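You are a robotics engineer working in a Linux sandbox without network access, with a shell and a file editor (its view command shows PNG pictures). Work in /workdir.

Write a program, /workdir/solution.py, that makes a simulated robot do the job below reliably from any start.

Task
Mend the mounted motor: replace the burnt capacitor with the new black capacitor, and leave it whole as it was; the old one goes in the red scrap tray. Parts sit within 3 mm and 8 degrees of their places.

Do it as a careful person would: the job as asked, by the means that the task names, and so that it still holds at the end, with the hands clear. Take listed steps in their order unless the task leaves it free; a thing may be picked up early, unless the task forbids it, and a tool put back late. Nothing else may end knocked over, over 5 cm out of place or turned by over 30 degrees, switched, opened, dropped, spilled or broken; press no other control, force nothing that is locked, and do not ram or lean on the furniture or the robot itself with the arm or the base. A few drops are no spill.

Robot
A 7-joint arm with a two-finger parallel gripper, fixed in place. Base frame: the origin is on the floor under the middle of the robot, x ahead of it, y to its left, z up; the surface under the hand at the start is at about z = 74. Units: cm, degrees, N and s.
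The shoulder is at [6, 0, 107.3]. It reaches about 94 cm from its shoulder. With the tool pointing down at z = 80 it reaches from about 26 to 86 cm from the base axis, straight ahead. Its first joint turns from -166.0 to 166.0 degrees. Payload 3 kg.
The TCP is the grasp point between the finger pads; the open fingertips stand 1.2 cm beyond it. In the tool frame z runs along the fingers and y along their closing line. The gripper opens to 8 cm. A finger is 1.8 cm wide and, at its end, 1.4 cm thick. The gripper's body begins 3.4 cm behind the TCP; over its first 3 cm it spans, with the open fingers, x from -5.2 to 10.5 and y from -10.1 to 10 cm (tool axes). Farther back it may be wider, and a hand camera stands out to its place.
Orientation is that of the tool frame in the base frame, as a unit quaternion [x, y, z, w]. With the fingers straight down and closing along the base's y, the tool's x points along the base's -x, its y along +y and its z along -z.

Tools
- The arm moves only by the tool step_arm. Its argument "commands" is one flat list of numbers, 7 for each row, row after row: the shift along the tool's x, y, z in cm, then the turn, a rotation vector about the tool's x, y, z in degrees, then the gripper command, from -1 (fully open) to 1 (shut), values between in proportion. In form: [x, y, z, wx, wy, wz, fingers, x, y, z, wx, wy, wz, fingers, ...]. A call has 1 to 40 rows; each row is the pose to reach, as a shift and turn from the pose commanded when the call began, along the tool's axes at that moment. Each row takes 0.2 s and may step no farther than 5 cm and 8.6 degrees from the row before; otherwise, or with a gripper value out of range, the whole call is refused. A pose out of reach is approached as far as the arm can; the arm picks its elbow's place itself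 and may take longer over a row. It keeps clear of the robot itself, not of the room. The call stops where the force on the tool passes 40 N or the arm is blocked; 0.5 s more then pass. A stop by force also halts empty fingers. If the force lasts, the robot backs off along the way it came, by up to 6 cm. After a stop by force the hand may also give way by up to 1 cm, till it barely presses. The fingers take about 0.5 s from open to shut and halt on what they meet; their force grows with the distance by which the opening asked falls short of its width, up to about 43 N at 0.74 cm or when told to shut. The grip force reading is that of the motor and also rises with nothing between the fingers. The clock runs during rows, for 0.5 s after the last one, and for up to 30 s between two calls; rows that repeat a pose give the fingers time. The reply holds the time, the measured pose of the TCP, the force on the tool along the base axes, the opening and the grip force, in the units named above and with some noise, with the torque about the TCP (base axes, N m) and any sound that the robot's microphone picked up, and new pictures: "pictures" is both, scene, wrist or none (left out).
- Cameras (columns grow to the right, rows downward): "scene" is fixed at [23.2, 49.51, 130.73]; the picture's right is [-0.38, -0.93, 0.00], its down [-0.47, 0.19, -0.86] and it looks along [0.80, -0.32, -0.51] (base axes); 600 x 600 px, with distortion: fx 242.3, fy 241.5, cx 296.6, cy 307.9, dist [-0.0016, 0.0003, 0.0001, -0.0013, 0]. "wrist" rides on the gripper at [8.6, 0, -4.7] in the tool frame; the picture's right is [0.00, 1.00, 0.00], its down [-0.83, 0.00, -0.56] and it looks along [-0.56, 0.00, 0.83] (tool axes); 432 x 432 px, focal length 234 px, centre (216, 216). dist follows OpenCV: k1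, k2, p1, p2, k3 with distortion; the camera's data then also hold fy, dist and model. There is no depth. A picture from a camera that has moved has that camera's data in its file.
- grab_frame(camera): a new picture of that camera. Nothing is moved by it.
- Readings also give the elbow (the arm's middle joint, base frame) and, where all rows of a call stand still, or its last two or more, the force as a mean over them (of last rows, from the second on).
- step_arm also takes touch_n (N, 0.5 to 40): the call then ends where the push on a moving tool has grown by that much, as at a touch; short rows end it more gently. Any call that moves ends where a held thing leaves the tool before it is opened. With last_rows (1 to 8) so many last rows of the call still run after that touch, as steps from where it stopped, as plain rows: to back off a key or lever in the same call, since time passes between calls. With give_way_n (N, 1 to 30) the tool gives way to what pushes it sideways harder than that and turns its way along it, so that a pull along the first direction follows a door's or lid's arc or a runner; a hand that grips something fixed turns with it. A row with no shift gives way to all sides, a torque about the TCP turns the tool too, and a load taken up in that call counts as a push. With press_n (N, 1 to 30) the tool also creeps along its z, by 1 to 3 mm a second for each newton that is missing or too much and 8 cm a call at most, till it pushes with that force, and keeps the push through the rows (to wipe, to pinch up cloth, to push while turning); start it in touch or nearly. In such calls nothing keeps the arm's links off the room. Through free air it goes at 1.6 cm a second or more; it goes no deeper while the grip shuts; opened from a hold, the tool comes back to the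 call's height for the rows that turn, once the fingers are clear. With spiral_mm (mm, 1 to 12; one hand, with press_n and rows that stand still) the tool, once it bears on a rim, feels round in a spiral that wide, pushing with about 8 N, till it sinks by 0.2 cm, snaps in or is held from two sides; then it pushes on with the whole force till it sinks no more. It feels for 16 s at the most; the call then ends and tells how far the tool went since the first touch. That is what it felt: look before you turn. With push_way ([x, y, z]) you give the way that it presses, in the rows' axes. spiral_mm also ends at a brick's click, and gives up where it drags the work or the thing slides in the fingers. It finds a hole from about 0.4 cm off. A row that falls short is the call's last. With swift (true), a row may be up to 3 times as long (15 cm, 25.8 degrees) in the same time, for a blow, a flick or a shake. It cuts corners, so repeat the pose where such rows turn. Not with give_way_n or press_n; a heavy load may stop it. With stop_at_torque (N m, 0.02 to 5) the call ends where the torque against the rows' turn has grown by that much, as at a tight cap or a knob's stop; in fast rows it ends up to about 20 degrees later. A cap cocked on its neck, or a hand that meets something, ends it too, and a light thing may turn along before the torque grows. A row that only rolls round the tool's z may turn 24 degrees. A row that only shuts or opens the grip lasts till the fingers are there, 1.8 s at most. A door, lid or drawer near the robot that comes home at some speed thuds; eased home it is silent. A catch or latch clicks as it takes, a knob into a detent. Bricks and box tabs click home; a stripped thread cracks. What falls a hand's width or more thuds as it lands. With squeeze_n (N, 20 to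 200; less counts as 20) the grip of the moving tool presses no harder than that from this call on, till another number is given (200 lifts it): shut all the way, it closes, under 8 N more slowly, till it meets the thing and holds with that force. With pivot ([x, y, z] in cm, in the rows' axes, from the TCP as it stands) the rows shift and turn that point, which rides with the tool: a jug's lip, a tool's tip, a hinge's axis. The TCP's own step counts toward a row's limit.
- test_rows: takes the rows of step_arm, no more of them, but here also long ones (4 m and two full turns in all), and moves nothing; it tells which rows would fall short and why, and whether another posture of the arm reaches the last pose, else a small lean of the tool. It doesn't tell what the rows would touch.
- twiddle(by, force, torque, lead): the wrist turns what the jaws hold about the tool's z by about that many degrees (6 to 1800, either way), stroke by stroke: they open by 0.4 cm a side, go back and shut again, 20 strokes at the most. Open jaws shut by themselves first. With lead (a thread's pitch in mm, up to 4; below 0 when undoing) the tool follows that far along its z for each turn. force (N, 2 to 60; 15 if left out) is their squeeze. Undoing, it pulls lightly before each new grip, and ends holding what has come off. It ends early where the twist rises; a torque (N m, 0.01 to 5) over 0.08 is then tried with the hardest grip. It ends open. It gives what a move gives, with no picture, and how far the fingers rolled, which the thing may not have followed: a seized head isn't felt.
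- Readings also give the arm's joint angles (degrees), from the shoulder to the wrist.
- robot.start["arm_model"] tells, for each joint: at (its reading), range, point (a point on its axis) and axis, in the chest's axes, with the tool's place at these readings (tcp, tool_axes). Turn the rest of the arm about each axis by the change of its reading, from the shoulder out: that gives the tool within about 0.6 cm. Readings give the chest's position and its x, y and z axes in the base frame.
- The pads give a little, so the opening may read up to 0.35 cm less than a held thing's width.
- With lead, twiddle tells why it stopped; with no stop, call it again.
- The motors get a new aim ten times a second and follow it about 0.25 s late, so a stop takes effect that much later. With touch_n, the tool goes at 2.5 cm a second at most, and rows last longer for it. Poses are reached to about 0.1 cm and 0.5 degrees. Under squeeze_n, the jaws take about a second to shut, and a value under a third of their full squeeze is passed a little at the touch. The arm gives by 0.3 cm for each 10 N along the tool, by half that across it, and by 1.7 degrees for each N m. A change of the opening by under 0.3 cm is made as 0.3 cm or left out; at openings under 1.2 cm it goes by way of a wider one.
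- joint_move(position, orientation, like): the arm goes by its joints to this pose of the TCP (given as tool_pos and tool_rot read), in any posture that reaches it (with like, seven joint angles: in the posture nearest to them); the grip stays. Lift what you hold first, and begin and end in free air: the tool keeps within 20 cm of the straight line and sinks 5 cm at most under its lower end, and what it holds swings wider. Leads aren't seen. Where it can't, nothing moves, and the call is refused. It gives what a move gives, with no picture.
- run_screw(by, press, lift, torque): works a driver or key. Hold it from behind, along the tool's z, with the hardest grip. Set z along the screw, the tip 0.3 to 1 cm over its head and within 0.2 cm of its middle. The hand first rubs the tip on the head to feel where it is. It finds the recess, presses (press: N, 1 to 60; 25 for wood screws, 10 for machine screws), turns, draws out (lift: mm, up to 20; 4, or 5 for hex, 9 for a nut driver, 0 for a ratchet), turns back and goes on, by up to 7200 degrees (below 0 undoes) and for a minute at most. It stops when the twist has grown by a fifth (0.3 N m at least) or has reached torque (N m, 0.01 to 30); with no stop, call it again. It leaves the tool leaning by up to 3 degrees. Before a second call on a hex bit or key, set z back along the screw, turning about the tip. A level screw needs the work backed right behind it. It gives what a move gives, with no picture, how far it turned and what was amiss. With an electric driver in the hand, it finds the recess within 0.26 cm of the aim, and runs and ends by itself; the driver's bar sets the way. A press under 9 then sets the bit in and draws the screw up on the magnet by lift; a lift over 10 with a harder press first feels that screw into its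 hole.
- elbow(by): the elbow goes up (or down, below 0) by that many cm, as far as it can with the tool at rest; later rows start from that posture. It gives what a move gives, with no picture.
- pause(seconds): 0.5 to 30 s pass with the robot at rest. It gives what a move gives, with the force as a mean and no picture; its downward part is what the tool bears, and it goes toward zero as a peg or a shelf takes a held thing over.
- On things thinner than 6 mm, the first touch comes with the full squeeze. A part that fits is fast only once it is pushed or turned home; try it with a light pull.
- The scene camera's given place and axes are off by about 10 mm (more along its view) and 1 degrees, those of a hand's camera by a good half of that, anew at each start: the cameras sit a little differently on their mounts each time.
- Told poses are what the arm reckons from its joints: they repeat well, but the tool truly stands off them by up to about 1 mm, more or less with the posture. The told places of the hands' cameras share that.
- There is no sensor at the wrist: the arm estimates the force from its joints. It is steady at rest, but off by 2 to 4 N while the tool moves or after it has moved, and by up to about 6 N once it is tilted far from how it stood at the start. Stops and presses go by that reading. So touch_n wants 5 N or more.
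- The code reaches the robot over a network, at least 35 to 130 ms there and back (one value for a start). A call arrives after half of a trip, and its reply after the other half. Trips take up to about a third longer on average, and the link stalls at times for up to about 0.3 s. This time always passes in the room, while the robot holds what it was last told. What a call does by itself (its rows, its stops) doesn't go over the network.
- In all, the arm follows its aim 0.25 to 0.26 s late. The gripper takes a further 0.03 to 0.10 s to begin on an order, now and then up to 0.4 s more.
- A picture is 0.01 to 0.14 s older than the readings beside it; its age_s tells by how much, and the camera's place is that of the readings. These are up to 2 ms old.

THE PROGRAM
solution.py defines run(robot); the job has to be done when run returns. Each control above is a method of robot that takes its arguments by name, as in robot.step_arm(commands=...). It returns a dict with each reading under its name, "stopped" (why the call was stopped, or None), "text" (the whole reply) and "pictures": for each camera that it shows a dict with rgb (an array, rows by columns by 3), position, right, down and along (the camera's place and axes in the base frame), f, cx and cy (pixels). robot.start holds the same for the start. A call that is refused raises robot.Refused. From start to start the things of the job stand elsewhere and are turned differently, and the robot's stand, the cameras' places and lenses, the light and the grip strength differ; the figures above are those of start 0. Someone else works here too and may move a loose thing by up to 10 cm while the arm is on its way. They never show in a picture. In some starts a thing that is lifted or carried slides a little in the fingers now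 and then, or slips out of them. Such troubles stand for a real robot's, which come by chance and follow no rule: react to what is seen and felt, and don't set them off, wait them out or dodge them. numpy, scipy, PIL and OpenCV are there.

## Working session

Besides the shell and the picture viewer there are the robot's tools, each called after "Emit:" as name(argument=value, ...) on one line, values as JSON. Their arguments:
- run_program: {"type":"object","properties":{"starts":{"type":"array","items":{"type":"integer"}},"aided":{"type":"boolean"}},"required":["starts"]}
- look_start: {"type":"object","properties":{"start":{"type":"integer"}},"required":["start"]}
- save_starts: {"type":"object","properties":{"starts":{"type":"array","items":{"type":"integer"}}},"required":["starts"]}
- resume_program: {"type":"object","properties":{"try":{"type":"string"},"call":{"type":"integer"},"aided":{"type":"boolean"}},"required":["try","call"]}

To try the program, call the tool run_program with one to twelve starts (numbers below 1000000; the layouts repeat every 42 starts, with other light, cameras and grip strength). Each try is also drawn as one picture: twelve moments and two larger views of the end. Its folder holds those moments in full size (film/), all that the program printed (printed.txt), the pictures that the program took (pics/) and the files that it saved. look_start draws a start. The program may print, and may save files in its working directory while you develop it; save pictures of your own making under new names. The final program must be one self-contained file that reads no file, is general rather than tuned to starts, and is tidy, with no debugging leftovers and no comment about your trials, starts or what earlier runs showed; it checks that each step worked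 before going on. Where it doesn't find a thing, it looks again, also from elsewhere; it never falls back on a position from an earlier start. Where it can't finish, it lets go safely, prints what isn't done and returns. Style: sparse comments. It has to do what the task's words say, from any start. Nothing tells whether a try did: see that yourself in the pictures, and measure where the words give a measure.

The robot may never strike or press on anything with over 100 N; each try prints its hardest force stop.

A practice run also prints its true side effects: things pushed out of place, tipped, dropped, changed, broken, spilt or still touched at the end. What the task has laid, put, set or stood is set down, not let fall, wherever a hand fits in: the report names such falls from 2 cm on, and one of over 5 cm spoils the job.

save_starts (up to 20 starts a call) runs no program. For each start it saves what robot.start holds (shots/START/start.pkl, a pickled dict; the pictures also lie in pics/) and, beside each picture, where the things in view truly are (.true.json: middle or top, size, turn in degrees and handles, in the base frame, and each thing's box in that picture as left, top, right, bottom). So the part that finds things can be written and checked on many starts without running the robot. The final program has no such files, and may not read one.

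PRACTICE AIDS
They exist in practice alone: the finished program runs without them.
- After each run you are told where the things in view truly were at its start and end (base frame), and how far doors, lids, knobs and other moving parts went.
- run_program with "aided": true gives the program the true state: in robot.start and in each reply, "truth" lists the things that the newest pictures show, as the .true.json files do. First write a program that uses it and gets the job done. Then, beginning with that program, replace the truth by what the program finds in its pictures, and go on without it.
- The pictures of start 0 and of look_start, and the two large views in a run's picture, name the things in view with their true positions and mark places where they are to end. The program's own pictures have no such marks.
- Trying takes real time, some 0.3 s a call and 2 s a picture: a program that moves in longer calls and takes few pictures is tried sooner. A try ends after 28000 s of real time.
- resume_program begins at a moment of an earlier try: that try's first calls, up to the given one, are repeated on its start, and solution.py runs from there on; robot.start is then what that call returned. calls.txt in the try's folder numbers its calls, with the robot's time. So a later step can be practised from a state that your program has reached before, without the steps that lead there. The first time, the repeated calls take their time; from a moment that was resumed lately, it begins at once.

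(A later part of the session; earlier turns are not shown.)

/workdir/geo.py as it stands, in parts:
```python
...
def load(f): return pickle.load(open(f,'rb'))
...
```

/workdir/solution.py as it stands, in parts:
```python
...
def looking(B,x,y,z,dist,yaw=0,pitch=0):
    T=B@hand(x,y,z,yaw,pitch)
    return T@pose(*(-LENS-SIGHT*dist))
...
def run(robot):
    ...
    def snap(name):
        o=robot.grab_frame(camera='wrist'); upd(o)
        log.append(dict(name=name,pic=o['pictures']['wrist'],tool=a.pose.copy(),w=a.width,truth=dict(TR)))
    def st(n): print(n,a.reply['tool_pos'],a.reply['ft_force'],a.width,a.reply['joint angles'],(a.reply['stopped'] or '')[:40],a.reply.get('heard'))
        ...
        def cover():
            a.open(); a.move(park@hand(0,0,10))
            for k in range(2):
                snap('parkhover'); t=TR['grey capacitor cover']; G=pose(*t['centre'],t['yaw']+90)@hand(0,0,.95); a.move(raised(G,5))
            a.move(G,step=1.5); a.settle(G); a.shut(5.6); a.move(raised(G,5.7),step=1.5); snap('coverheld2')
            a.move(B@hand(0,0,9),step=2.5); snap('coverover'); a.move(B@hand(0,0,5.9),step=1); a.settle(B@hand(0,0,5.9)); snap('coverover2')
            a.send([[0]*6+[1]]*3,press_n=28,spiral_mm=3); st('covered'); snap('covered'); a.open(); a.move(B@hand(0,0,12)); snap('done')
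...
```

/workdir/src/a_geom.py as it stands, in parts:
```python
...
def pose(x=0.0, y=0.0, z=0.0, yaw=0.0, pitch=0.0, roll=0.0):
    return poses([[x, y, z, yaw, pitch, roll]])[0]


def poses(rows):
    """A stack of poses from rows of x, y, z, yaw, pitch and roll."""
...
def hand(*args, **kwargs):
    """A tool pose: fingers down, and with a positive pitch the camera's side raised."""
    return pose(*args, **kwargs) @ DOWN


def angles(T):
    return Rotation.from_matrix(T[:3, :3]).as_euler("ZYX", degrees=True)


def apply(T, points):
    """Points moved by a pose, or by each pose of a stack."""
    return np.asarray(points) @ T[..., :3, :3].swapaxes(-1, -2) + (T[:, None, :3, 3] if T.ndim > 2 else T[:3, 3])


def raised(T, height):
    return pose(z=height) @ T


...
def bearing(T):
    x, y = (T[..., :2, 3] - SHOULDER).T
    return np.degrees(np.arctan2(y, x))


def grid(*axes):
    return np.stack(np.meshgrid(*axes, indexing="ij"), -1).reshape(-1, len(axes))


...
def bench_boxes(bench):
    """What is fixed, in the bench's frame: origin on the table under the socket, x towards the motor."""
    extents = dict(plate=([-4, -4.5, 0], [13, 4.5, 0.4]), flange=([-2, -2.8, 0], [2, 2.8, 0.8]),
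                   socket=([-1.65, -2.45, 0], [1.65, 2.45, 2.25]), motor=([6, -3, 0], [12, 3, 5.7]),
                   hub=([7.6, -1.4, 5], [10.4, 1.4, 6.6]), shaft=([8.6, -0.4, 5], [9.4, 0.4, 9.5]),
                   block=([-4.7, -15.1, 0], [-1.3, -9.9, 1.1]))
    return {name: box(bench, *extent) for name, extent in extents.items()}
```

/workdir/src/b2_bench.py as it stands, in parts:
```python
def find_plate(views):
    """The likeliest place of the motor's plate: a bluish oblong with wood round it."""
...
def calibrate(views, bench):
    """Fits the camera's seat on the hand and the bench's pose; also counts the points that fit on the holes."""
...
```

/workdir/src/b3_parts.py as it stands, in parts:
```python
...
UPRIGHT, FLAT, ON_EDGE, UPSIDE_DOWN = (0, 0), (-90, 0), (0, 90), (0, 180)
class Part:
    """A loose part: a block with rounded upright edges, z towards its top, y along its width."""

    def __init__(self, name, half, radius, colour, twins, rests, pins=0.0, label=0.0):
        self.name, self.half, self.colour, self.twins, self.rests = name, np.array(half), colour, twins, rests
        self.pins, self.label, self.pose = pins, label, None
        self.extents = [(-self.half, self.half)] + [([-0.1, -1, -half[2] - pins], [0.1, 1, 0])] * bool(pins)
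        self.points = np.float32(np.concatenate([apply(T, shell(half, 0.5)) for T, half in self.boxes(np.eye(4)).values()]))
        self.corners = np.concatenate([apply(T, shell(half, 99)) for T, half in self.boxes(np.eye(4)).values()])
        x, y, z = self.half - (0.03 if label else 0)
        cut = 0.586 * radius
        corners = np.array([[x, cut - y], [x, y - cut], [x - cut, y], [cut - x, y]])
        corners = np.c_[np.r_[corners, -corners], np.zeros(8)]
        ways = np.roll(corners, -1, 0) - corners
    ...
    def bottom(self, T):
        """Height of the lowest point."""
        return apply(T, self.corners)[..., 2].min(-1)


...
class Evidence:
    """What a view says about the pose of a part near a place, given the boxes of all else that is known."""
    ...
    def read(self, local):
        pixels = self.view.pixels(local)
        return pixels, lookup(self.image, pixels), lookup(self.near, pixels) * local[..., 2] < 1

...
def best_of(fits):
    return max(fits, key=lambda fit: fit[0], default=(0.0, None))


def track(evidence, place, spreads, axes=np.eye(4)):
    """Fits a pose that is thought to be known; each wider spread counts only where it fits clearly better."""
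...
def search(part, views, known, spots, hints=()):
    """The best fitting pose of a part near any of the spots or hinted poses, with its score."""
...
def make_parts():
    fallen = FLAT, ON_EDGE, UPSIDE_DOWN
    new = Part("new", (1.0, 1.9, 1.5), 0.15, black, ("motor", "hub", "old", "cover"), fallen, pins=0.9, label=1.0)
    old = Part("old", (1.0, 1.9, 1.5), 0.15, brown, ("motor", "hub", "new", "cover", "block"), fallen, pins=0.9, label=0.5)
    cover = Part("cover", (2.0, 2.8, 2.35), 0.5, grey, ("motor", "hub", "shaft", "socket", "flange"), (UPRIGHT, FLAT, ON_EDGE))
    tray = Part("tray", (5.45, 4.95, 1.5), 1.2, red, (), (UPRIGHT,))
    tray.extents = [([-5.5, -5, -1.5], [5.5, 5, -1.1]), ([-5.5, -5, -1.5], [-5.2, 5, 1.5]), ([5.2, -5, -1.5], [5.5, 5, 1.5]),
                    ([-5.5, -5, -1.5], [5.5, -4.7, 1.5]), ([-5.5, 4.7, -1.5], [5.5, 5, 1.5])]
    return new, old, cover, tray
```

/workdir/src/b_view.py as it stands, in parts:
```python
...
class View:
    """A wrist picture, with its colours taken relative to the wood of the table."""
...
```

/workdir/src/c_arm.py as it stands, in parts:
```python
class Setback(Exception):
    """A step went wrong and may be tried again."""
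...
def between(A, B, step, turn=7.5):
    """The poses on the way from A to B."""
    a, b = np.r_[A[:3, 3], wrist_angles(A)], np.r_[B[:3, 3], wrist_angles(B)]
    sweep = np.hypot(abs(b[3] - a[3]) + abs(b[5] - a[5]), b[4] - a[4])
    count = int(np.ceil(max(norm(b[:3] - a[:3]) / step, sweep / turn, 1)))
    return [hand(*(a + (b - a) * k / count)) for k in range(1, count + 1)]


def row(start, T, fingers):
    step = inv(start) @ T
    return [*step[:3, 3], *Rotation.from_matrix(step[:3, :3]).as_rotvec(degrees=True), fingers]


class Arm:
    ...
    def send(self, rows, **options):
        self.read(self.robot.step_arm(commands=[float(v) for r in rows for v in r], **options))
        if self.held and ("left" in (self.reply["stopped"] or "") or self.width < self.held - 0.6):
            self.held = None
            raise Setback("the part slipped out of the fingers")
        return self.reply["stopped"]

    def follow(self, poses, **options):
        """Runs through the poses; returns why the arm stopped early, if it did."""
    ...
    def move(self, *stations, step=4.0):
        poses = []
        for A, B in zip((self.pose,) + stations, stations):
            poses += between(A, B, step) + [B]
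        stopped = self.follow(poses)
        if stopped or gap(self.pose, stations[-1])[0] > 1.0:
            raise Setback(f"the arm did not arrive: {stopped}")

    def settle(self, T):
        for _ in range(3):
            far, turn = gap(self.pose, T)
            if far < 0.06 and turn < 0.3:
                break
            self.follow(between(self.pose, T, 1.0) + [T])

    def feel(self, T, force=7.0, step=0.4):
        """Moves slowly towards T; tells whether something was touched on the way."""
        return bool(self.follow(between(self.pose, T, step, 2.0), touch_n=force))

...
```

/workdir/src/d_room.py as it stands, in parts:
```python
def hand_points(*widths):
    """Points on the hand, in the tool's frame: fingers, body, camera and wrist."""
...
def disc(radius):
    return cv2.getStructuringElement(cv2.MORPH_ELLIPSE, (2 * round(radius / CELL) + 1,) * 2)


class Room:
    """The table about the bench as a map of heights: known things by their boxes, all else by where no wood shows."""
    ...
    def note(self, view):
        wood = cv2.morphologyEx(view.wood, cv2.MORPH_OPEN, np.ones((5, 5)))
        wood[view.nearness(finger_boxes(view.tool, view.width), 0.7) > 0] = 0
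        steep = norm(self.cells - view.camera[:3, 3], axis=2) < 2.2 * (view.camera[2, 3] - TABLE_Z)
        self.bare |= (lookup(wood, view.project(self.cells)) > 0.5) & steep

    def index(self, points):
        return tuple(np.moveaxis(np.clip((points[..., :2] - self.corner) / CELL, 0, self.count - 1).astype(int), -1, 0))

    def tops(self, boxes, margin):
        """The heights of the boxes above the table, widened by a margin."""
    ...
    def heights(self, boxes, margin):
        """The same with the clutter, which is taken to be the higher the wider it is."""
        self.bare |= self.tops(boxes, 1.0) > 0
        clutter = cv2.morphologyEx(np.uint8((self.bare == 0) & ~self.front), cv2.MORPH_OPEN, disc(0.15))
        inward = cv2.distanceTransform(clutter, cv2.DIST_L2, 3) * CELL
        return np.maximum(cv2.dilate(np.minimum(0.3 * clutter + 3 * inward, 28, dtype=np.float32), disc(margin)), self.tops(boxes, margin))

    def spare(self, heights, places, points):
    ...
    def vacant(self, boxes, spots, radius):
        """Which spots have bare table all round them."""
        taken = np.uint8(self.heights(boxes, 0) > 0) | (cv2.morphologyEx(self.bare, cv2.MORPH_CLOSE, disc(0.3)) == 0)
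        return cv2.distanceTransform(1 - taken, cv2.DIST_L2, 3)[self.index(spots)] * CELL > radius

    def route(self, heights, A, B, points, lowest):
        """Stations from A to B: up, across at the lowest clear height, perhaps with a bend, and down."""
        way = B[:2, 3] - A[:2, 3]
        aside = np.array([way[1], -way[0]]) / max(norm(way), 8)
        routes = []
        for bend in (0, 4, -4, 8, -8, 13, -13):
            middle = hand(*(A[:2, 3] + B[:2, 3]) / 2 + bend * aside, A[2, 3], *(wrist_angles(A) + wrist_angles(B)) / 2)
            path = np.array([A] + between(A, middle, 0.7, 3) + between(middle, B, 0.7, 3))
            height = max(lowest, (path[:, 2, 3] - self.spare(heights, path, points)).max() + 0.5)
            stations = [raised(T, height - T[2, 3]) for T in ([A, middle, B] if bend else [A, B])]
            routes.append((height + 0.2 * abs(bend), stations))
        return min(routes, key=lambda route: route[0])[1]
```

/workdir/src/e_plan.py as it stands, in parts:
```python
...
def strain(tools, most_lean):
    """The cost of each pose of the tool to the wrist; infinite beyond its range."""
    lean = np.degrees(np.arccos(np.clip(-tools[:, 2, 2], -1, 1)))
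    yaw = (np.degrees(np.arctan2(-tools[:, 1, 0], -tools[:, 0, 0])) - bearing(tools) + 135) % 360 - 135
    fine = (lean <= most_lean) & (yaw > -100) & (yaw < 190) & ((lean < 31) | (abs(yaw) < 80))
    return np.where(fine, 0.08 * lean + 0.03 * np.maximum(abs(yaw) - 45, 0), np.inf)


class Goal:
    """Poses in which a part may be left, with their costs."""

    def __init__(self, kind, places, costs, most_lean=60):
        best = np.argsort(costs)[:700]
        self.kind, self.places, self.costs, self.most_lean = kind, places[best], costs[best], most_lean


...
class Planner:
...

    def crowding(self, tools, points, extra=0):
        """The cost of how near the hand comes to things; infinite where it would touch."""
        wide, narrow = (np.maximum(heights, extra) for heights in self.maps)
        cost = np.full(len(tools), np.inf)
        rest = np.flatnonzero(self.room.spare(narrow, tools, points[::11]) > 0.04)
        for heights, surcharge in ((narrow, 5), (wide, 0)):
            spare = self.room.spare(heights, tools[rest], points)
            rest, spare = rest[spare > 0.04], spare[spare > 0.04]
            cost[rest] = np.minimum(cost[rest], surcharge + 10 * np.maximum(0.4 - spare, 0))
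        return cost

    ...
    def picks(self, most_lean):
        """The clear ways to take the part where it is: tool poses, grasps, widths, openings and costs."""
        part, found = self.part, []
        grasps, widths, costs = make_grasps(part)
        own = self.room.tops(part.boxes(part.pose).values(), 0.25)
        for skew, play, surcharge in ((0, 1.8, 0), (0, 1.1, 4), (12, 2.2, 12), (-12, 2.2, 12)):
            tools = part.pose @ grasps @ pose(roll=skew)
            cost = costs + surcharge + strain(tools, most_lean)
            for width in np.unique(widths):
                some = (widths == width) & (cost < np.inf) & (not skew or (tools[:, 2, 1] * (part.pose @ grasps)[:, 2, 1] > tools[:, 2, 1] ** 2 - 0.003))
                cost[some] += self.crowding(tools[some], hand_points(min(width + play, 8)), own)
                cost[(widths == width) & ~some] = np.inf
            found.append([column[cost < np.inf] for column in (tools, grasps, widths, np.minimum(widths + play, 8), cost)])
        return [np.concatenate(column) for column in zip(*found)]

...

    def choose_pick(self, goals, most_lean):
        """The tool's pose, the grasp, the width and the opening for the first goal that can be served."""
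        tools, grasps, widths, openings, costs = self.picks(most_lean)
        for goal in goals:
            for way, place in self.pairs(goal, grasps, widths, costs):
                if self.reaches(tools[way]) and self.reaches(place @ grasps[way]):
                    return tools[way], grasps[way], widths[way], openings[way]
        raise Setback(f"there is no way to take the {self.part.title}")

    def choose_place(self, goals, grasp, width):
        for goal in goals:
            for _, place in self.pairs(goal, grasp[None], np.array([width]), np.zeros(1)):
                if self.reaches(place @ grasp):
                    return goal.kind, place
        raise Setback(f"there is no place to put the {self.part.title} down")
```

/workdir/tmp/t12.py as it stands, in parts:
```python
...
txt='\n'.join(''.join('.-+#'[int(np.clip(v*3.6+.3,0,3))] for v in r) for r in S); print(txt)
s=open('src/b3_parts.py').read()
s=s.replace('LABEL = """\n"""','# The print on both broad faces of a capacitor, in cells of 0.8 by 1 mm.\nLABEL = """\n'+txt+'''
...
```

```bash
cd /workdir; python - <<'E'
s=open('src/d_room.py').read()
s=s.replace('''        clutter = cv2.morphologyEx(np.uint8((self.bare == 0) & ~self.front), cv2.MORPH_OPEN, disc(0.15))
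        inward = cv2.distanceTransform(clutter, cv2.DIST_L2, 3) * CELL
        return np.maximum(cv2.dilate(np.minimum(0.3 * clutter + 3 * inward, 28, dtype=np.float32), disc(margin)), self.tops(boxes, margin))
''','''        _, patches, sizes, _ = cv2.connectedComponentsWithStats(cv2.dilate(self.bare, disc(0.4)))
        table = (self.bare > 0) & (sizes[patches, cv2.CC_STAT_AREA] * CELL ** 2 > 100)
        clutter = cv2.morphologyEx(np.uint8(~table & ~self.front), cv2.MORPH_OPEN, disc(0.15))
        height = np.minimum(0.3 * clutter + 3 * CELL * cv2.distanceTransform(clutter, cv2.DIST_L2, 3), 28)
        return np.maximum(cv2.dilate(np.float32(height), disc(margin)), self.tops(boxes, margin))
''')
s=s.replace('''            stations = [raised(T, height - T[2, 3]) for T in ([A, middle, B] if bend else [A, B])]
''','''            stations = [raised(T, max(height - T[2, 3], 0)) for T in ([A, middle, B] if bend else [A, B])]
''').replace("bend * aside, A[2, 3], *","bend * aside, (A[2, 3] + B[2, 3]) / 2, *")
open('src/d_room.py','w').write(s)

s=open('src/b3_parts.py').read()
s=s.replace('Part("new",','Part("new capacitor",').replace('Part("old",','Part("burnt capacitor",').replace('"old", "cover"','"burnt", "cover"')
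open('src/b3_parts.py','w').write(s)

s=open('src/c_arm.py').read()
a=s.index('    def feel(')
s=s[:a]+'''    def feel(self, T, slack, step=0.4):
        """Moves slowly towards T until something is touched; tells whether it came within slack of T."""
        for _ in range(2):
            self.follow(between(self.pose, T, step, 2.0) + [T], touch_n=7)
            if gap(self.pose, T)[0] < slack:
                return True
        return False

    def press(self, force, rows, **options):
        """Pushes straight down; tells whether something snapped in."""
        way = [float(v) for v in -self.pose[2, :3]]
        self.send([[0] * 6 + [self.fingers]] * rows, press_n=force, push_way=way, **options)
        return "snap" in str(self.reply.get("heard"))

    def open(self, width=8.0):
        self.held = None
        self.fingers = 1 - width / 4
        self.send([[0] * 6 + [self.fingers]] * 2)

    def shut(self, width):
        self.fingers = 1.0
        self.send([[0] * 6 + [1.0]] * 3)
        if abs(self.width - width + 0.1) > 0.4:
            raise Setback(f"the fingers closed to {self.width} cm instead of {width} cm")
        self.held = self.width

    def reaches(self, T):
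        rows = [row(self.pose, station, self.fingers) for station in between(self.pose, T, 10, 30)]
        return "would fall short" not in self.robot.test_rows(commands=[float(v) for r in rows for v in r])

    def raise_elbow(self):
        self.read(self.robot.elbow(by=25))
'''
open('src/c_arm.py','w').write(s)

s=open('src/e_plan.py').read()
a=s.index('class Goal:'); b=s.index('    def crowding(')
s=s[:a]+'''def looking(spot, distance, yaw, pitch):
    """The tool's pose that has a spot in the middle of the picture."""
    return hand(*spot, yaw, pitch) @ pose(*-LENS[:3, 3] - distance * LENS[:3, 2])


def lean_of(T):
    return np.degrees(np.arccos(min(abs(T[2, 2]), 1)))


def levelled(part, T):
    """The pose in which a part comes to rest when it is let go almost level."""
    axis = abs(T[2, :3]).argmax()
    level = T.copy()
    level[:3, :3] = Rotation.from_rotvec(np.cross(T[:3, axis] * np.sign(T[2, axis]), [0, 0, 1])).as_matrix() @ T[:3, :3]
    return raised(level, part.bottom(T) - part.bottom(level))


def from_line(points, start, end):
    share = np.clip((points - start) @ (end - start) / norm(end - start) ** 2, 0, 1)
    return norm(points - start - share[:, None] * (end - start), axis=1)


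class Goal:
    """Poses in which a part may be left on a level floor; spots, yaws, pitches and spins each come with a cost."""

    def __init__(self, kind, part, frame, floor, spots, yaws, pitches, spins):
        choices = [np.reshape(choice, (-1, columns)) for choice, columns in zip((spots, yaws, pitches, spins), (3, 2, 2, 2))]
        picks = grid(*[np.arange(len(choice)) for choice in choices])
        spot, yaw, pitch, spin = (choice[pick] for choice, pick in zip(choices, picks.T))
        self.kind, self.most_lean = kind, 14 if kind == "seat" else 60
        self.costs = np.float64(spot[:, -1] + yaw[:, -1] + pitch[:, -1] + spin[:, -1])
        self.places = np.tile(frame, (len(picks), 1, 1))
        if len(picks):
            zero = np.zeros(len(picks))
            self.places = frame @ poses(np.c_[spot[:, :2], zero, yaw[:, 0], pitch[:, 0], zero])
            self.places = self.places @ poses(np.c_[zero, zero, zero, spin[:, 0], zero, zero])
            self.places[:, 2, 3] += floor - part.bottom(self.places)


def priced(values, best=0.0, rate=0.0):
    return [[value, rate * abs(value - best)] for value in values]


class Planner:
    """Chooses how to take a part and where to leave it."""

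    def __init__(self, arm, room, bench, tray, part, others):
        self.arm, self.room, self.bench, self.tray, self.part, self.others = arm, room, bench, tray, part, others
        self.maps = [room.heights(others, margin) for margin in (0.7, 0.25)]
        self.refused = []

    def spots(self, spots, costs, count):
        """The cheapest spots of the bench's frame that are free, with their costs."""
        radius = norm(self.part.half[1:]) + 1.0
        costs = np.where(self.room.vacant(self.others, apply(self.bench, spots), radius), costs, np.inf)
        best = np.argsort(costs)[:min(count, np.count_nonzero(costs < np.inf))]
        return np.c_[spots[best, :2], costs[best]]

    def parking(self):
        """Near the socket, but out of the way of the hand at the block and of the way to the tray."""
        spots = grid(np.arange(-20, 7, 1.5), np.arange(-21, 20, 1.5), [0])
        tray = apply(inv(self.bench), self.tray[:3, 3]) * [1, 1, 0]
        by_block = (spots[:, 1] < 2.5) & (spots[:, 0] > -21)
        return self.spots(spots, norm(spots - [-4, 0, 0], axis=1) + 15 * by_block + 8 * (from_line(spots, np.zeros(3), tray) < 5.5), 25)

    def staging(self):
        """Where the hand has room to take the part at a slant."""
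        spots = grid(np.arange(-22, -9, 2.0), np.arange(-24, 20, 3.0), [0])
        tools = self.bench @ poses(np.c_[spots, 0 * spots]) @ hand(0.6, 0, 2.0, 0, 52)
        costs = self.crowding(tools, hand_points(8)) + 0.25 * abs(norm(tools[:, :2, 3] - SHOULDER, axis=1) - 45)
        return self.spots(spots, costs + 0.1 * norm(tools[:, :2, 3] - self.arm.pose[:2, 3], axis=1), 4)

    def goals(self, aim):
        """The aim, and after it the poses from which the aim may be easier to reach."""
        part, bench = self.part, self.bench
        level, either, all_round = priced([0]), priced([0, 180]), priced(range(0, 360, 30))
        if aim == "seat":
            yield Goal("seat", part, bench, part.bottom(bench @ pose(z=part.seat)), [0, 0, 0], level, level, priced([0, 180], 0, 0.01))
        if aim == "tray":
            pitches = priced([0, 20, 24, 28, 36, 45, 60, 75, 90, 105], 90, 0.15) + [[180, 10]]
            yield Goal("tray", part, self.tray, TABLE_Z + 0.4, [0, 0, 0], all_round, pitches[1:], priced([0, 90, 180, 270]))
        elif part.pins:
            yield Goal("block", part, bench, part.bottom(bench @ BLOCK), [*BLOCK[:2, 3], 0], priced([0, 6, -6], 0, 1),
                       priced([0, 2, -2, 4, -4, 7, -7], 0, 0.7), either)
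        else:
            yield Goal("park", part, bench, TABLE_Z, self.parking(), priced(range(-90, 91, 30), 0, 0.05),
                       priced([0, 10, -10], 0, 0.5), priced([0, 90, 180, 270]))
        spots, square = self.staging(), priced([0, 25, -25], 0, 0.15)
        flat = priced(range(60, 121, 10), 90, 0.25)
        yield Goal("table", part, bench, TABLE_Z, spots, square, flat, either)
        yield Goal("table", part, bench, TABLE_Z, spots[:2], all_round, flat + [[45, 12], [12, 20]] * bool(part.pins), either)
        yield Goal("table", part, bench, TABLE_Z, spots, square, priced([90, 180]), priced([0, 90, 180, 270]))

'''+s[b:]
s=s.replace('''                some = (widths == width) & (cost < np.inf) & (not skew or (tools[:, 2, 1] * (part.pose @ grasps)[:, 2, 1] > tools[:, 2, 1] ** 2 - 0.003))
                cost[some] += self.crowding(tools[some], hand_points(min(width + play, 8)), own)
                cost[(widths == width) & ~some] = np.inf
''','''                some = (widths == width) & (cost < np.inf)
                cost[some] += self.crowding(tools[some], hand_points(min(width + play, 8)), own)
''').replace('''            cost = costs + surcharge + strain(tools, most_lean)
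''','''            cost = costs + surcharge + strain(tools, most_lean)
            if skew:
                cost[abs(tools[:, 2, 1]) > abs((part.pose @ grasps)[:, 2, 1]) - 0.15] = np.inf
''').replace("self.part.title","self.part.name")
s=s.replace("def choose_pick(self, goals, most_lean)","def choose_pick(self, aim, most_lean)").replace("def choose_place(self, goals, grasp, width)","def choose_place(self, aim, grasp, width)").replace("for goal in goals:","for goal in self.goals(aim):")
s=s.replace("priced([0, 20, 24, 28, 36, 45, 60, 75, 90, 105], 90, 0.15)","priced([20, 24, 28, 36, 45, 60, 75, 90, 105], 90, 0.15)").replace("pitches[1:]","pitches")
s="BLOCK = pose(-3, -12.5, 2.6)\n\n\n"+s
open('src/e_plan.py','w').write(s)

s=open('src/b3_parts.py').read()
s=s.replace("rests, pins=0.0, label=0.0):","rests, seat=0.0, pins=0.0, label=0.0):").replace("self.pins, self.label, self.pose = pins, label, None","self.seat, self.pins, self.label = seat, pins, label\n        self.pose, self.left = None, None")
s=s.replace("fallen, pins=0.9","fallen, 3.4, pins=0.9").replace("(UPRIGHT, FLAT, ON_EDGE))","(UPRIGHT, FLAT, ON_EDGE), 3.15)")
open('src/b3_parts.py','w').write(s)
E
cat > src/f_job.py <<'E'
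# Looks at the bench: x, y, distance, yaw and pitch.
SURVEY = [(0, -4, 31, 0, 0), (-10, 15, 28, 0, 10), (0, 0, 24, -55, 0), (-2, -6, 20, 0, 25), (2, -6, 24, 55, 0), (-12, -22, 28, 0, 10)]
AREAS = [(-6, -10), (-10, 8), (6, 12), (8, -14), (-18, -10), (-8, -26), (-6, 22)]
FOUND = 0.55


def sits_at(part, place, reach, tilt):
    """Whether a part is at a place, either way round."""
    return any(far < reach and turn < tilt for far, turn in (gap(part.pose, place @ pose(yaw=yaw)) for yaw in (0, 180)))


class Job:
    def __init__(self, robot):
        self.robot, self.arm = robot, Arm(robot)
        self.mount, self.bench, self.room = np.eye(4), None, None
        self.new, self.old, self.cover, self.tray = self.parts = make_parts()
        self.load, self.grasp = None, None

    def seat(self, part):
        return self.bench @ pose(z=part.seat)

    def known(self, but=None):
        boxes = bench_boxes(self.bench)
        for part in self.parts:
            if part is not but and part.pose is not None:
                boxes.update(part.boxes(part.pose))
        return boxes

    def view(self):
        view = View(self.robot.grab_frame(camera="wrist")["pictures"]["wrist"], self.arm.width, self.mount)
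        if self.room and not self.arm.held:
            self.room.note(view)
        return view

    def body(self):
        """Points on the hand and on what it holds."""
        points = hand_points(self.arm.width)
        return np.float32(np.r_[points, apply(inv(self.grasp), self.load.points)]) if self.arm.held else points

    def travel(self, T):
        """Goes to T, or to the height of travel over it; what is held is kept low."""
        heights = self.room.heights(self.known().values(), 0.8)
        lowest = TABLE_Z + (3 if self.arm.held else 9)
        self.arm.move(*self.room.route(heights, self.arm.pose, T, self.body(), lowest), step=2.5 if self.arm.held else 4)

    def look_at(self, spot, distance, turn=0):
        T = looking(spot, distance, bearing(pose(*spot)) + turn, 12)
        spare = self.room.spare(self.room.heights(self.known().values(), 1.0), T[None], self.body())[0]
        T = raised(T, max(0, 1.5 - spare, TABLE_Z + 10 - T[2, 3]))
        if self.arm.reaches(T):
            self.travel(T)
        return self.view()

    def sight_bench(self):
        """Sweeps high over the table; yields each likely pose of the bench."""
        height, ahead = max(self.arm.pose[2, 3], TABLE_Z + 31), bearing(self.arm.pose)
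        for turn in (None, 0, 35, -35, 70, -70):
            if turn is not None:
                self.arm.move(pose(*SHOULDER, 0, np.clip(ahead + turn, -80, 80)) @ hand(42, 0, height))
            score, bench = find_plate([self.view()])
            for _ in range(2):
                if score > 0.15 and (turn is None or score < 0.5):
                    T = looking(apply(bench, [2, 0, 0]), 42, bearing(bench), 0)
                    self.arm.move(raised(T, height - T[2, 3]))
                    score, bench = find_plate([self.view()])
                    turn = 0
            if score > 0.42:
                yield bench
                self.arm.move(raised(self.arm.pose, height - self.arm.pose[2, 3]))

    def survey(self):
        for bench in self.sight_bench():
            views = []
            for x, y, distance, yaw, pitch in SURVEY:
                self.arm.move(bench @ looking([x, y, 0], distance, yaw, pitch))
                views.append(self.view())
                if len(views) == 1:
                    score, bench = best_of([find_plate(views), (0.35, bench)])
                    if score <= 0.35:
                        break
            else:
                mount, bench, fitting = calibrate(views, bench)
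                if fitting >= 60:
                    break
        else:
            raise Setback("the motor was not found")
        self.mount, self.bench, self.room = mount, bench, Room(bench)
        for view in views:
            view.mount = mount
            self.room.note(view)
        self.cover.pose, self.old.pose = self.seat(self.cover), self.seat(self.old)
        for part in (self.tray, self.new):
            score, part.pose = search(part, views, self.known(), self.spots(bench[:3, 3], 40))
            if score < 1.5 * FOUND:
                self.locate(part, bench[:3, 3] if part.pose is None else part.pose[:3, 3])

    def spots(self, middle, reach):
        spots = apply(self.bench, grid(np.arange(-28, 21, 0.7), np.arange(-40, 32, 0.7), [0]))
        return spots[norm(spots[:, :2] - middle[:2], axis=1) < reach]

    def seek(self, part, spot, reach, distance):
        spot = np.array([*spot[:2], TABLE_Z + 1])
        views = [self.look_at(spot, distance, turn) for turn in (-55, 0, 55)]
        hints = [self.seat(part), self.bench @ BLOCK][:bool(part.seat) + bool(part.pins)]
        known = self.known(part)
        hints = [place for place in hints if norm(place[:2, 3] - spot[:2]) < reach and not self.taken(part, place)]
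        return search(part, views, known, self.spots(spot, reach), hints)

    def taken(self, part, place):
        twin = self.old if part is self.new else self.new
        return bool(part.pins) and twin.pose is not None and gap(twin.pose, place)[0] < 1.5

    def locate(self, part, near):
        """Looks for a part from three sides, first near where it was and then all over the bench."""
        part.pose = None
        for spot in [near] + [apply(self.bench, [x, y, 0]) for x, y in AREAS]:
            score, place = self.seek(part, spot, 14, 22)
            if score > 0.6 * FOUND and (score < 2 * FOUND or norm(place[:2, 3] - spot[:2]) > 6):
                score, place = self.seek(part, place[:3, 3], 4, 3 * part.half.max() + 11)
            if score > FOUND:
                part.pose = place
                return
        raise Setback(f"the {part.name} was not found")

    def check(self, part, view):
        """Whether a view shows a part where it is thought to be; corrects that pose, or forgets it."""
        evidence = [Evidence(view, part, part.pose[:3, 3], self.known(part))]
        score, place = track(evidence, part.pose, [[0.4, 0.4, 0, 5, 0, 0]])
        far, turn = gap(place, part.pose)
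        if score < FOUND or far > 0.5 * part.half.max() or turn > 12:
            part.pose = None
        elif not sits_at(part, self.seat(part), 0.01, 0.1):
            part.pose = place
        return part.pose is not None

    def measure(self, view):
        """Corrects the grasp for how the part has slid or turned between the pads."""
        place = view.tool @ inv(self.grasp)
        evidence = [Evidence(view, self.load, place[:3, 3], self.known())]
        score, place = track(evidence, place, [[0.4, 0, 0.4, 0, 0, 0], [0.5, 0, 0.5, 0, 10, 0]], view.tool)
        if score > 0.8 * FOUND:
            self.grasp = inv(place) @ view.tool

    def planner(self, part):
        return Planner(self.arm, self.room, self.bench, self.tray.pose, part, list(self.known(part).values()))

    def take(self, part, aim):
        arm = self.arm
        for _ in range(3):
            planned = part.pose
            plugged = sits_at(part, self.seat(part), 0.7, 8) or sits_at(part, self.bench @ BLOCK, 0.7, 15)
            tool, grasp, width, opening = self.planner(part).choose_pick(aim, 3 + lean_of(planned) if plugged else 60)
            over = apply(planned, part.corners)[:, 2].max() + 1.25 - tool[2, 3]
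            self.travel(raised(tool, over + 4))
            arm.open(opening)
            for height in (over + 4, over + 0.8):
                arm.move(raised(part.pose @ inv(planned) @ tool, height), step=2.5)
                if not self.check(part, self.view()):
                    raise Setback(f"the {part.name} is not where it was")
                if not sits_at(part, planned, 0.35, 5):
                    break
            else:
                break
        tool = part.pose @ inv(planned) @ tool
        part.pose = part.left = None
        if not arm.feel(tool, 0.3):
            raise Setback(f"the fingers met something on their way to the {part.name}")
        arm.settle(tool)
        arm.shut(width)
        self.load, self.grasp = part, grasp @ inv(tool) @ arm.pose
        self.grasp[:3, :3] = grasp[:3, :3]
        arm.move(raised(arm.pose, 1.5), step=0.3 if plugged else 0.7)

    def put(self, part, aim):
        arm, planner = self.arm, self.planner(part)
        for _ in range(3):
            planned = self.grasp
            kind, place = planner.choose_place(aim, planned, arm.held)
            self.travel(place @ planned)
            view = self.view()
            self.measure(view)
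            if kind == "tray" and not self.check(self.tray, view):
                raise Setback("the tray is not where it was")
            far, turn = gap(planned, self.grasp)
            if far < 0.3 and turn < 3:
                break
        entry = {"seat": 1.3 if part.pins else 1.85, "block": 1.3}.get(kind, 0.8)
        if not arm.feel(raised(place @ self.grasp, entry), 0.3):
            raise Setback(f"the {part.name} met something on its way down")
        if kind in ("seat", "block"):
            self.measure(self.view())
            arm.settle(raised(place @ self.grasp, entry))
        if kind == "seat":
            kind = "home" if arm.press(28, 3, spiral_mm=3) else kind
        elif not arm.feel(raised(place @ self.grasp, -0.7), 1.1, 0.2) and kind == "block":
            arm.press(10, 3, spiral_mm=4)
        if (arm.pose @ inv(self.grasp))[2, 3] > place[2, 3] + (0.55 if kind != "table" else 1.0) and kind != "home":
            raise Setback(f"the {part.name} did not go down into its place")
        arm.open(arm.held + RELEASE)
        part.left, part.pose = kind, levelled(part, place)
        self.withdraw()
        if gap(part.pose, place)[1] > 12:
            part.pose = None
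        elif kind != "table":
            arm.open()
            self.check(part, self.look_at(part.pose[:3, 3], 17))

    def withdraw(self):
        """Lifts the empty hand straight out from among the things."""
        self.arm.move(raised(self.arm.pose, max(TABLE_Z + 10 - self.arm.pose[2, 3], 0)), step=2.5)
        if lean_of(self.arm.pose) > 20:
            self.arm.raise_elbow()

    def press_home(self, part):
        arm = self.arm
        top = self.seat(part) @ hand(z=part.half[2] + 1.2)
        self.travel(raised(top, 6))
        arm.open(1.5)
        arm.move(raised(top, 1.5), step=2.5)
        arm.feel(raised(top, -0.3), 1.0)
        home = arm.press(32, 10) or arm.pose[2, 3] < top[2, 3] + 0.12
        self.withdraw()
        arm.open()
        part.left, part.pose = "home" if home else None, self.seat(part)
        return self.check(part, self.view()) and home

    def arrived(self, part, aim):
        if aim == "seat":
            return sits_at(part, self.seat(part), 0.6, 5) and (part.left == "home" or self.press_home(part))
        if aim == "block":
            return sits_at(part, self.bench @ BLOCK, 0.6, 15)
        if aim == "tray":
            return (abs((inv(self.tray.pose) @ part.pose)[:3, 3]) < self.tray.half - 0.5).all()
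        return part.left == "park" and part.pose[2, 2] > 0.98

    def bring(self, part, aim):
        """Moves a part, by as many steps and fresh tries as it takes, until it is seen to be at its aim."""
        for _ in range(16):
            try:
                if self.tray.pose is None:
                    self.locate(self.tray, self.arm.pose[:3, 3])
                if not self.arm.held:
                    if part.pose is None:
                        self.locate(part, self.arm.pose[:3, 3])
                    if self.arrived(part, aim):
                        return
                    if part.pose is None:
                        continue
                    self.take(part, aim)
                self.put(part, aim)
            except Setback as setback:
                print(f"Trying again: {setback}.")
                self.recover()
        raise Setback(f"the {part.name} could not be brought to its place")

    def recover(self):
        arm = self.arm
        try:
            if arm.held:
                arm.move(raised(arm.pose, 1.5), step=0.7)
                return
            if arm.fingers == 1 and arm.width > 0.5:
                arm.open(min(arm.width + RELEASE, 8))
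            self.withdraw()
            arm.open()
        except Setback:
            arm.raise_elbow()

    def scrap(self):
        self.check(self.tray, self.look_at(self.tray.pose[:3, 3], 24))
        self.bring(self.old, "tray")


def run(robot):
    job = Job(robot)
    steps = [("find the motor, the tray and the new capacitor", job.survey),
             ("stand the new capacitor in the block", lambda: job.bring(job.new, "block")),
             ("take the cover off", lambda: job.bring(job.cover, "park")),
             ("put the burnt capacitor in the tray", job.scrap),
             ("plug the new capacitor in", lambda: job.bring(job.new, "seat")),
             ("put the cover back", lambda: job.bring(job.cover, "seat"))]
    for done, (_, step) in enumerate(steps):
        try:
            step()
        except (Setback, robot.Refused) as trouble:
            print(f"Stopped, because {trouble}. Not done: {'; '.join(name for name, _ in steps[done:])}.")
            break
    else:
        print("The motor is mended and the burnt capacitor is in the tray.")
E
cat > tail.py <<'E'


# ---- development only ----
import pickle, time, traceback
_LOG=open('log.txt','w'); _VIEWS=[]; _TR={}; _S=dict(job=None,n=0)
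_print=print
def dbg(*a):
    j=_S['job']; _LOG.write(f"{j.arm.reply['t']:6.1f} "+' '.join(map(str,a))+'\n'); _LOG.flush()
def print(*a): _print(*a); dbg('PRINT',*a)
def _p(T):
    j=_S['job']
    if T is None: return 'None'
    if j.bench is not None: T=inv(j.bench)@T
    return '(%.2f %.2f %.2f|%.1f %.1f %.1f)'%(*T[:3,3],*angles(T))
def _pp(T):
    j=_S['job']
    if T is None: return 'None'
    T=inv(j.bench)@T
    return '(%.2f %.2f %.2f|yaw %.1f tilt %.1f roll %.1f)'%(*T[:3,3],np.degrees(np.arctan2(-T[0,1],T[1,1])),np.degrees(np.arccos(np.clip(T[2,2],-1,1))),np.degrees(np.arcsin(T[2,1])))
_N={'new capacitor':'new black capacitor','burnt capacitor':'burnt capacitor','cover':'grey capacitor cover','tray':'scrap tray'}
def _err(part,T):
    t=_TR.get(_N[part.name])
    if T is None or t is None or t['_n']!=len(_VIEWS)-1 and t['_n']<len(_VIEWS)-3: return ''
    c=apply(T,[0,0,-part.pins/2]); d=inv(_S['job'].bench)[:3,:3]@(c-t.get('centre',t.get('top')))
    return 'ERR %.2f %.2f %.2f tilt %.1f'%(*d,np.degrees(np.arccos(np.clip(T[2,2],-1,1)))-t.get('tilt',0))
def _wrap(owner,name,after):
    f=getattr(owner,name) if not isinstance(owner,dict) else owner[name]
    def g(*a,**k):
        t0=time.process_time(); r=f(*a,**k); after(r,time.process_time()-t0,*a,**k); return r
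    if isinstance(owner,dict): owner[name]=g
    else: setattr(owner,name,g)
def _view(self):
    o=self.robot.grab_frame(camera='wrist')
    for t in o.get('truth',[]): _TR[t['name']]=dict(t,_n=len(_VIEWS))
    view=View(o['pictures']['wrist'],self.arm.width,self.mount)
    if self.room and not self.arm.held: self.room.note(view)
    _VIEWS.append(dict(name=sys._getframe(1).f_code.co_name,pic=o['pictures']['wrist'],w=self.arm.width,t=self.arm.reply['t'],truth={k:v for k,v in _TR.items() if k in _N.values()},poses={p.name:p.pose for p in self.parts},grasp=self.grasp if self.arm.held else None))
    return view
import sys
Job.view=_view
_G=globals()
_wrap(_G,'find_plate',lambda r,t,v: dbg('plate %.2f'%r[0],_p(r[1]),'v',len(_VIEWS)-1))
_wrap(_G,'calibrate',lambda r,t,*a: dbg('calib',_p(r[0]),_p(r[1]),r[2],[ (k,v['centre'],v['yaw']) for k,v in _TR.items() if 'cover' in k]))
_wrap(_G,'search',lambda r,t,part,*a: dbg('search',part.name,'%.2f'%r[0],_pp(r[1]),_err(part,r[1]),'v',len(_VIEWS)-1,'cpu %.1f'%t))
_wrap(_G,'track',lambda r,t,e,*a: dbg('  track',e[0].part.name,'%.2f'%r[0],_pp(r[1]),'d %.2f %.1f'%gap(r[1],a[0]),_err(e[0].part,r[1]),'v',len(_VIEWS)-1))
_wrap(Planner,'choose_pick',lambda r,t,s,aim,*a: dbg('PICK',s.part.name,aim,'hand',_p(r[0]@DOWN),'off',np.round(r[1][:3,3],2),'w',r[2],r[3],'refused',len(s.refused),'cpu %.1f'%t))
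_wrap(Planner,'choose_place',lambda r,t,s,aim,g,w: dbg('PLACE',s.part.name,r[0],_pp(r[1]),'hand',_p(r[1]@g@DOWN),'cpu %.1f'%t))
def _st(a): return _p(a.pose@DOWN),a.reply['ft_force'],(a.reply['stopped'] or '')[15:75],a.reply.get('heard') or ''
_wrap(Arm,'feel',lambda r,t,a,T,*x: dbg('  feel',r,'left %.2f'%gap(a.pose,T)[0],*_st(a)))
_wrap(Arm,'press',lambda r,t,a,*x,**k: dbg('  press',x,k,r,*_st(a)))
_wrap(Arm,'shut',lambda r,t,a,w: dbg('  shut',a.width,a.reply['joint angles']))
_wrap(Job,'travel',lambda r,t,j,T: j.arm.held and dbg('  carried',_p(j.arm.pose@DOWN),'bottom %.1f'%(j.load.bottom(j.arm.pose@inv(j.grasp))-TABLE_Z)))
def _sent(r,t,a,rows,**k):
    if r and 'touch_n' not in k and 'press_n' not in k: dbg('  STOP',r[:150],*_st(a))
    elif a.reply.get('heard') and 'press_n' not in k: dbg('  heard',a.reply['heard'])
_wrap(Arm,'send',_sent)
_init=Job.__init__
def _i(self,robot): _init(self,robot); _S['job']=self
Job.__init__=_i
_run=run
def run(robot):
    try: _run(robot)
    except Exception: dbg('CRASH',traceback.format_exc()); raise
    finally:
        j=_S['job']; dbg('END cpu %.0f'%time.process_time())
        pickle.dump(dict(B=j.bench,mount=j.mount,log=_VIEWS,bare=j.room and np.packbits(j.room.bare)),open('log.pkl','wb'))
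E
cat > build.sh <<'E'
#!/bin/bash
# build.sh [final | extra.py]
cd /workdir
python - "$@" <<'P'
import glob,sys
s='\n\n'.join(open(f).read() for f in sorted(glob.glob('src/*.py')))
if sys.argv[1:]!=['final']:
    s+=''.join(open(f).read() for f in sys.argv[1:])+open('tail.py').read()
compile(s,'s','exec'); open('solution.py','w').write(s); print(len(s.splitlines()),'lines')
P
E
chmod +x build.sh; ./build.sh
```

```text
1246 lines
```

Emit:
run_program(starts=[8], aided=true)

```text
start 8: the program ran to its end; ended at 255 s after 179 calls; force stops 0; side effects: none; picture: runs/014_start8/film.png
truly, at the start (base frame, cm): new black capacitor middle [51.4, 22.5, 75.0], turned 120.0 degrees; grey capacitor cover middle [60.7, 24.0, 77.2], turned -90.0 degrees; scrap tray top [56.6, 37.3, 74.4], turned -92.0 degrees
truly, at the end (base frame, cm): grey capacitor cover middle [60.7, 24.0, 77.2], turned -90.0 degrees; burnt capacitor middle [57.4, 37.2, 75.4], turned -91.0 degrees; scrap tray top [56.6, 37.3, 74.4], turned -92.0 degrees; red scrap tray middle [56.6, 37.3, 75.5], turned -92.0 degrees; leaflet middle [92.2, 34.2, 87.3], turned -87.0 degrees
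The motor is mended and the burnt capacitor is in the tray.
```

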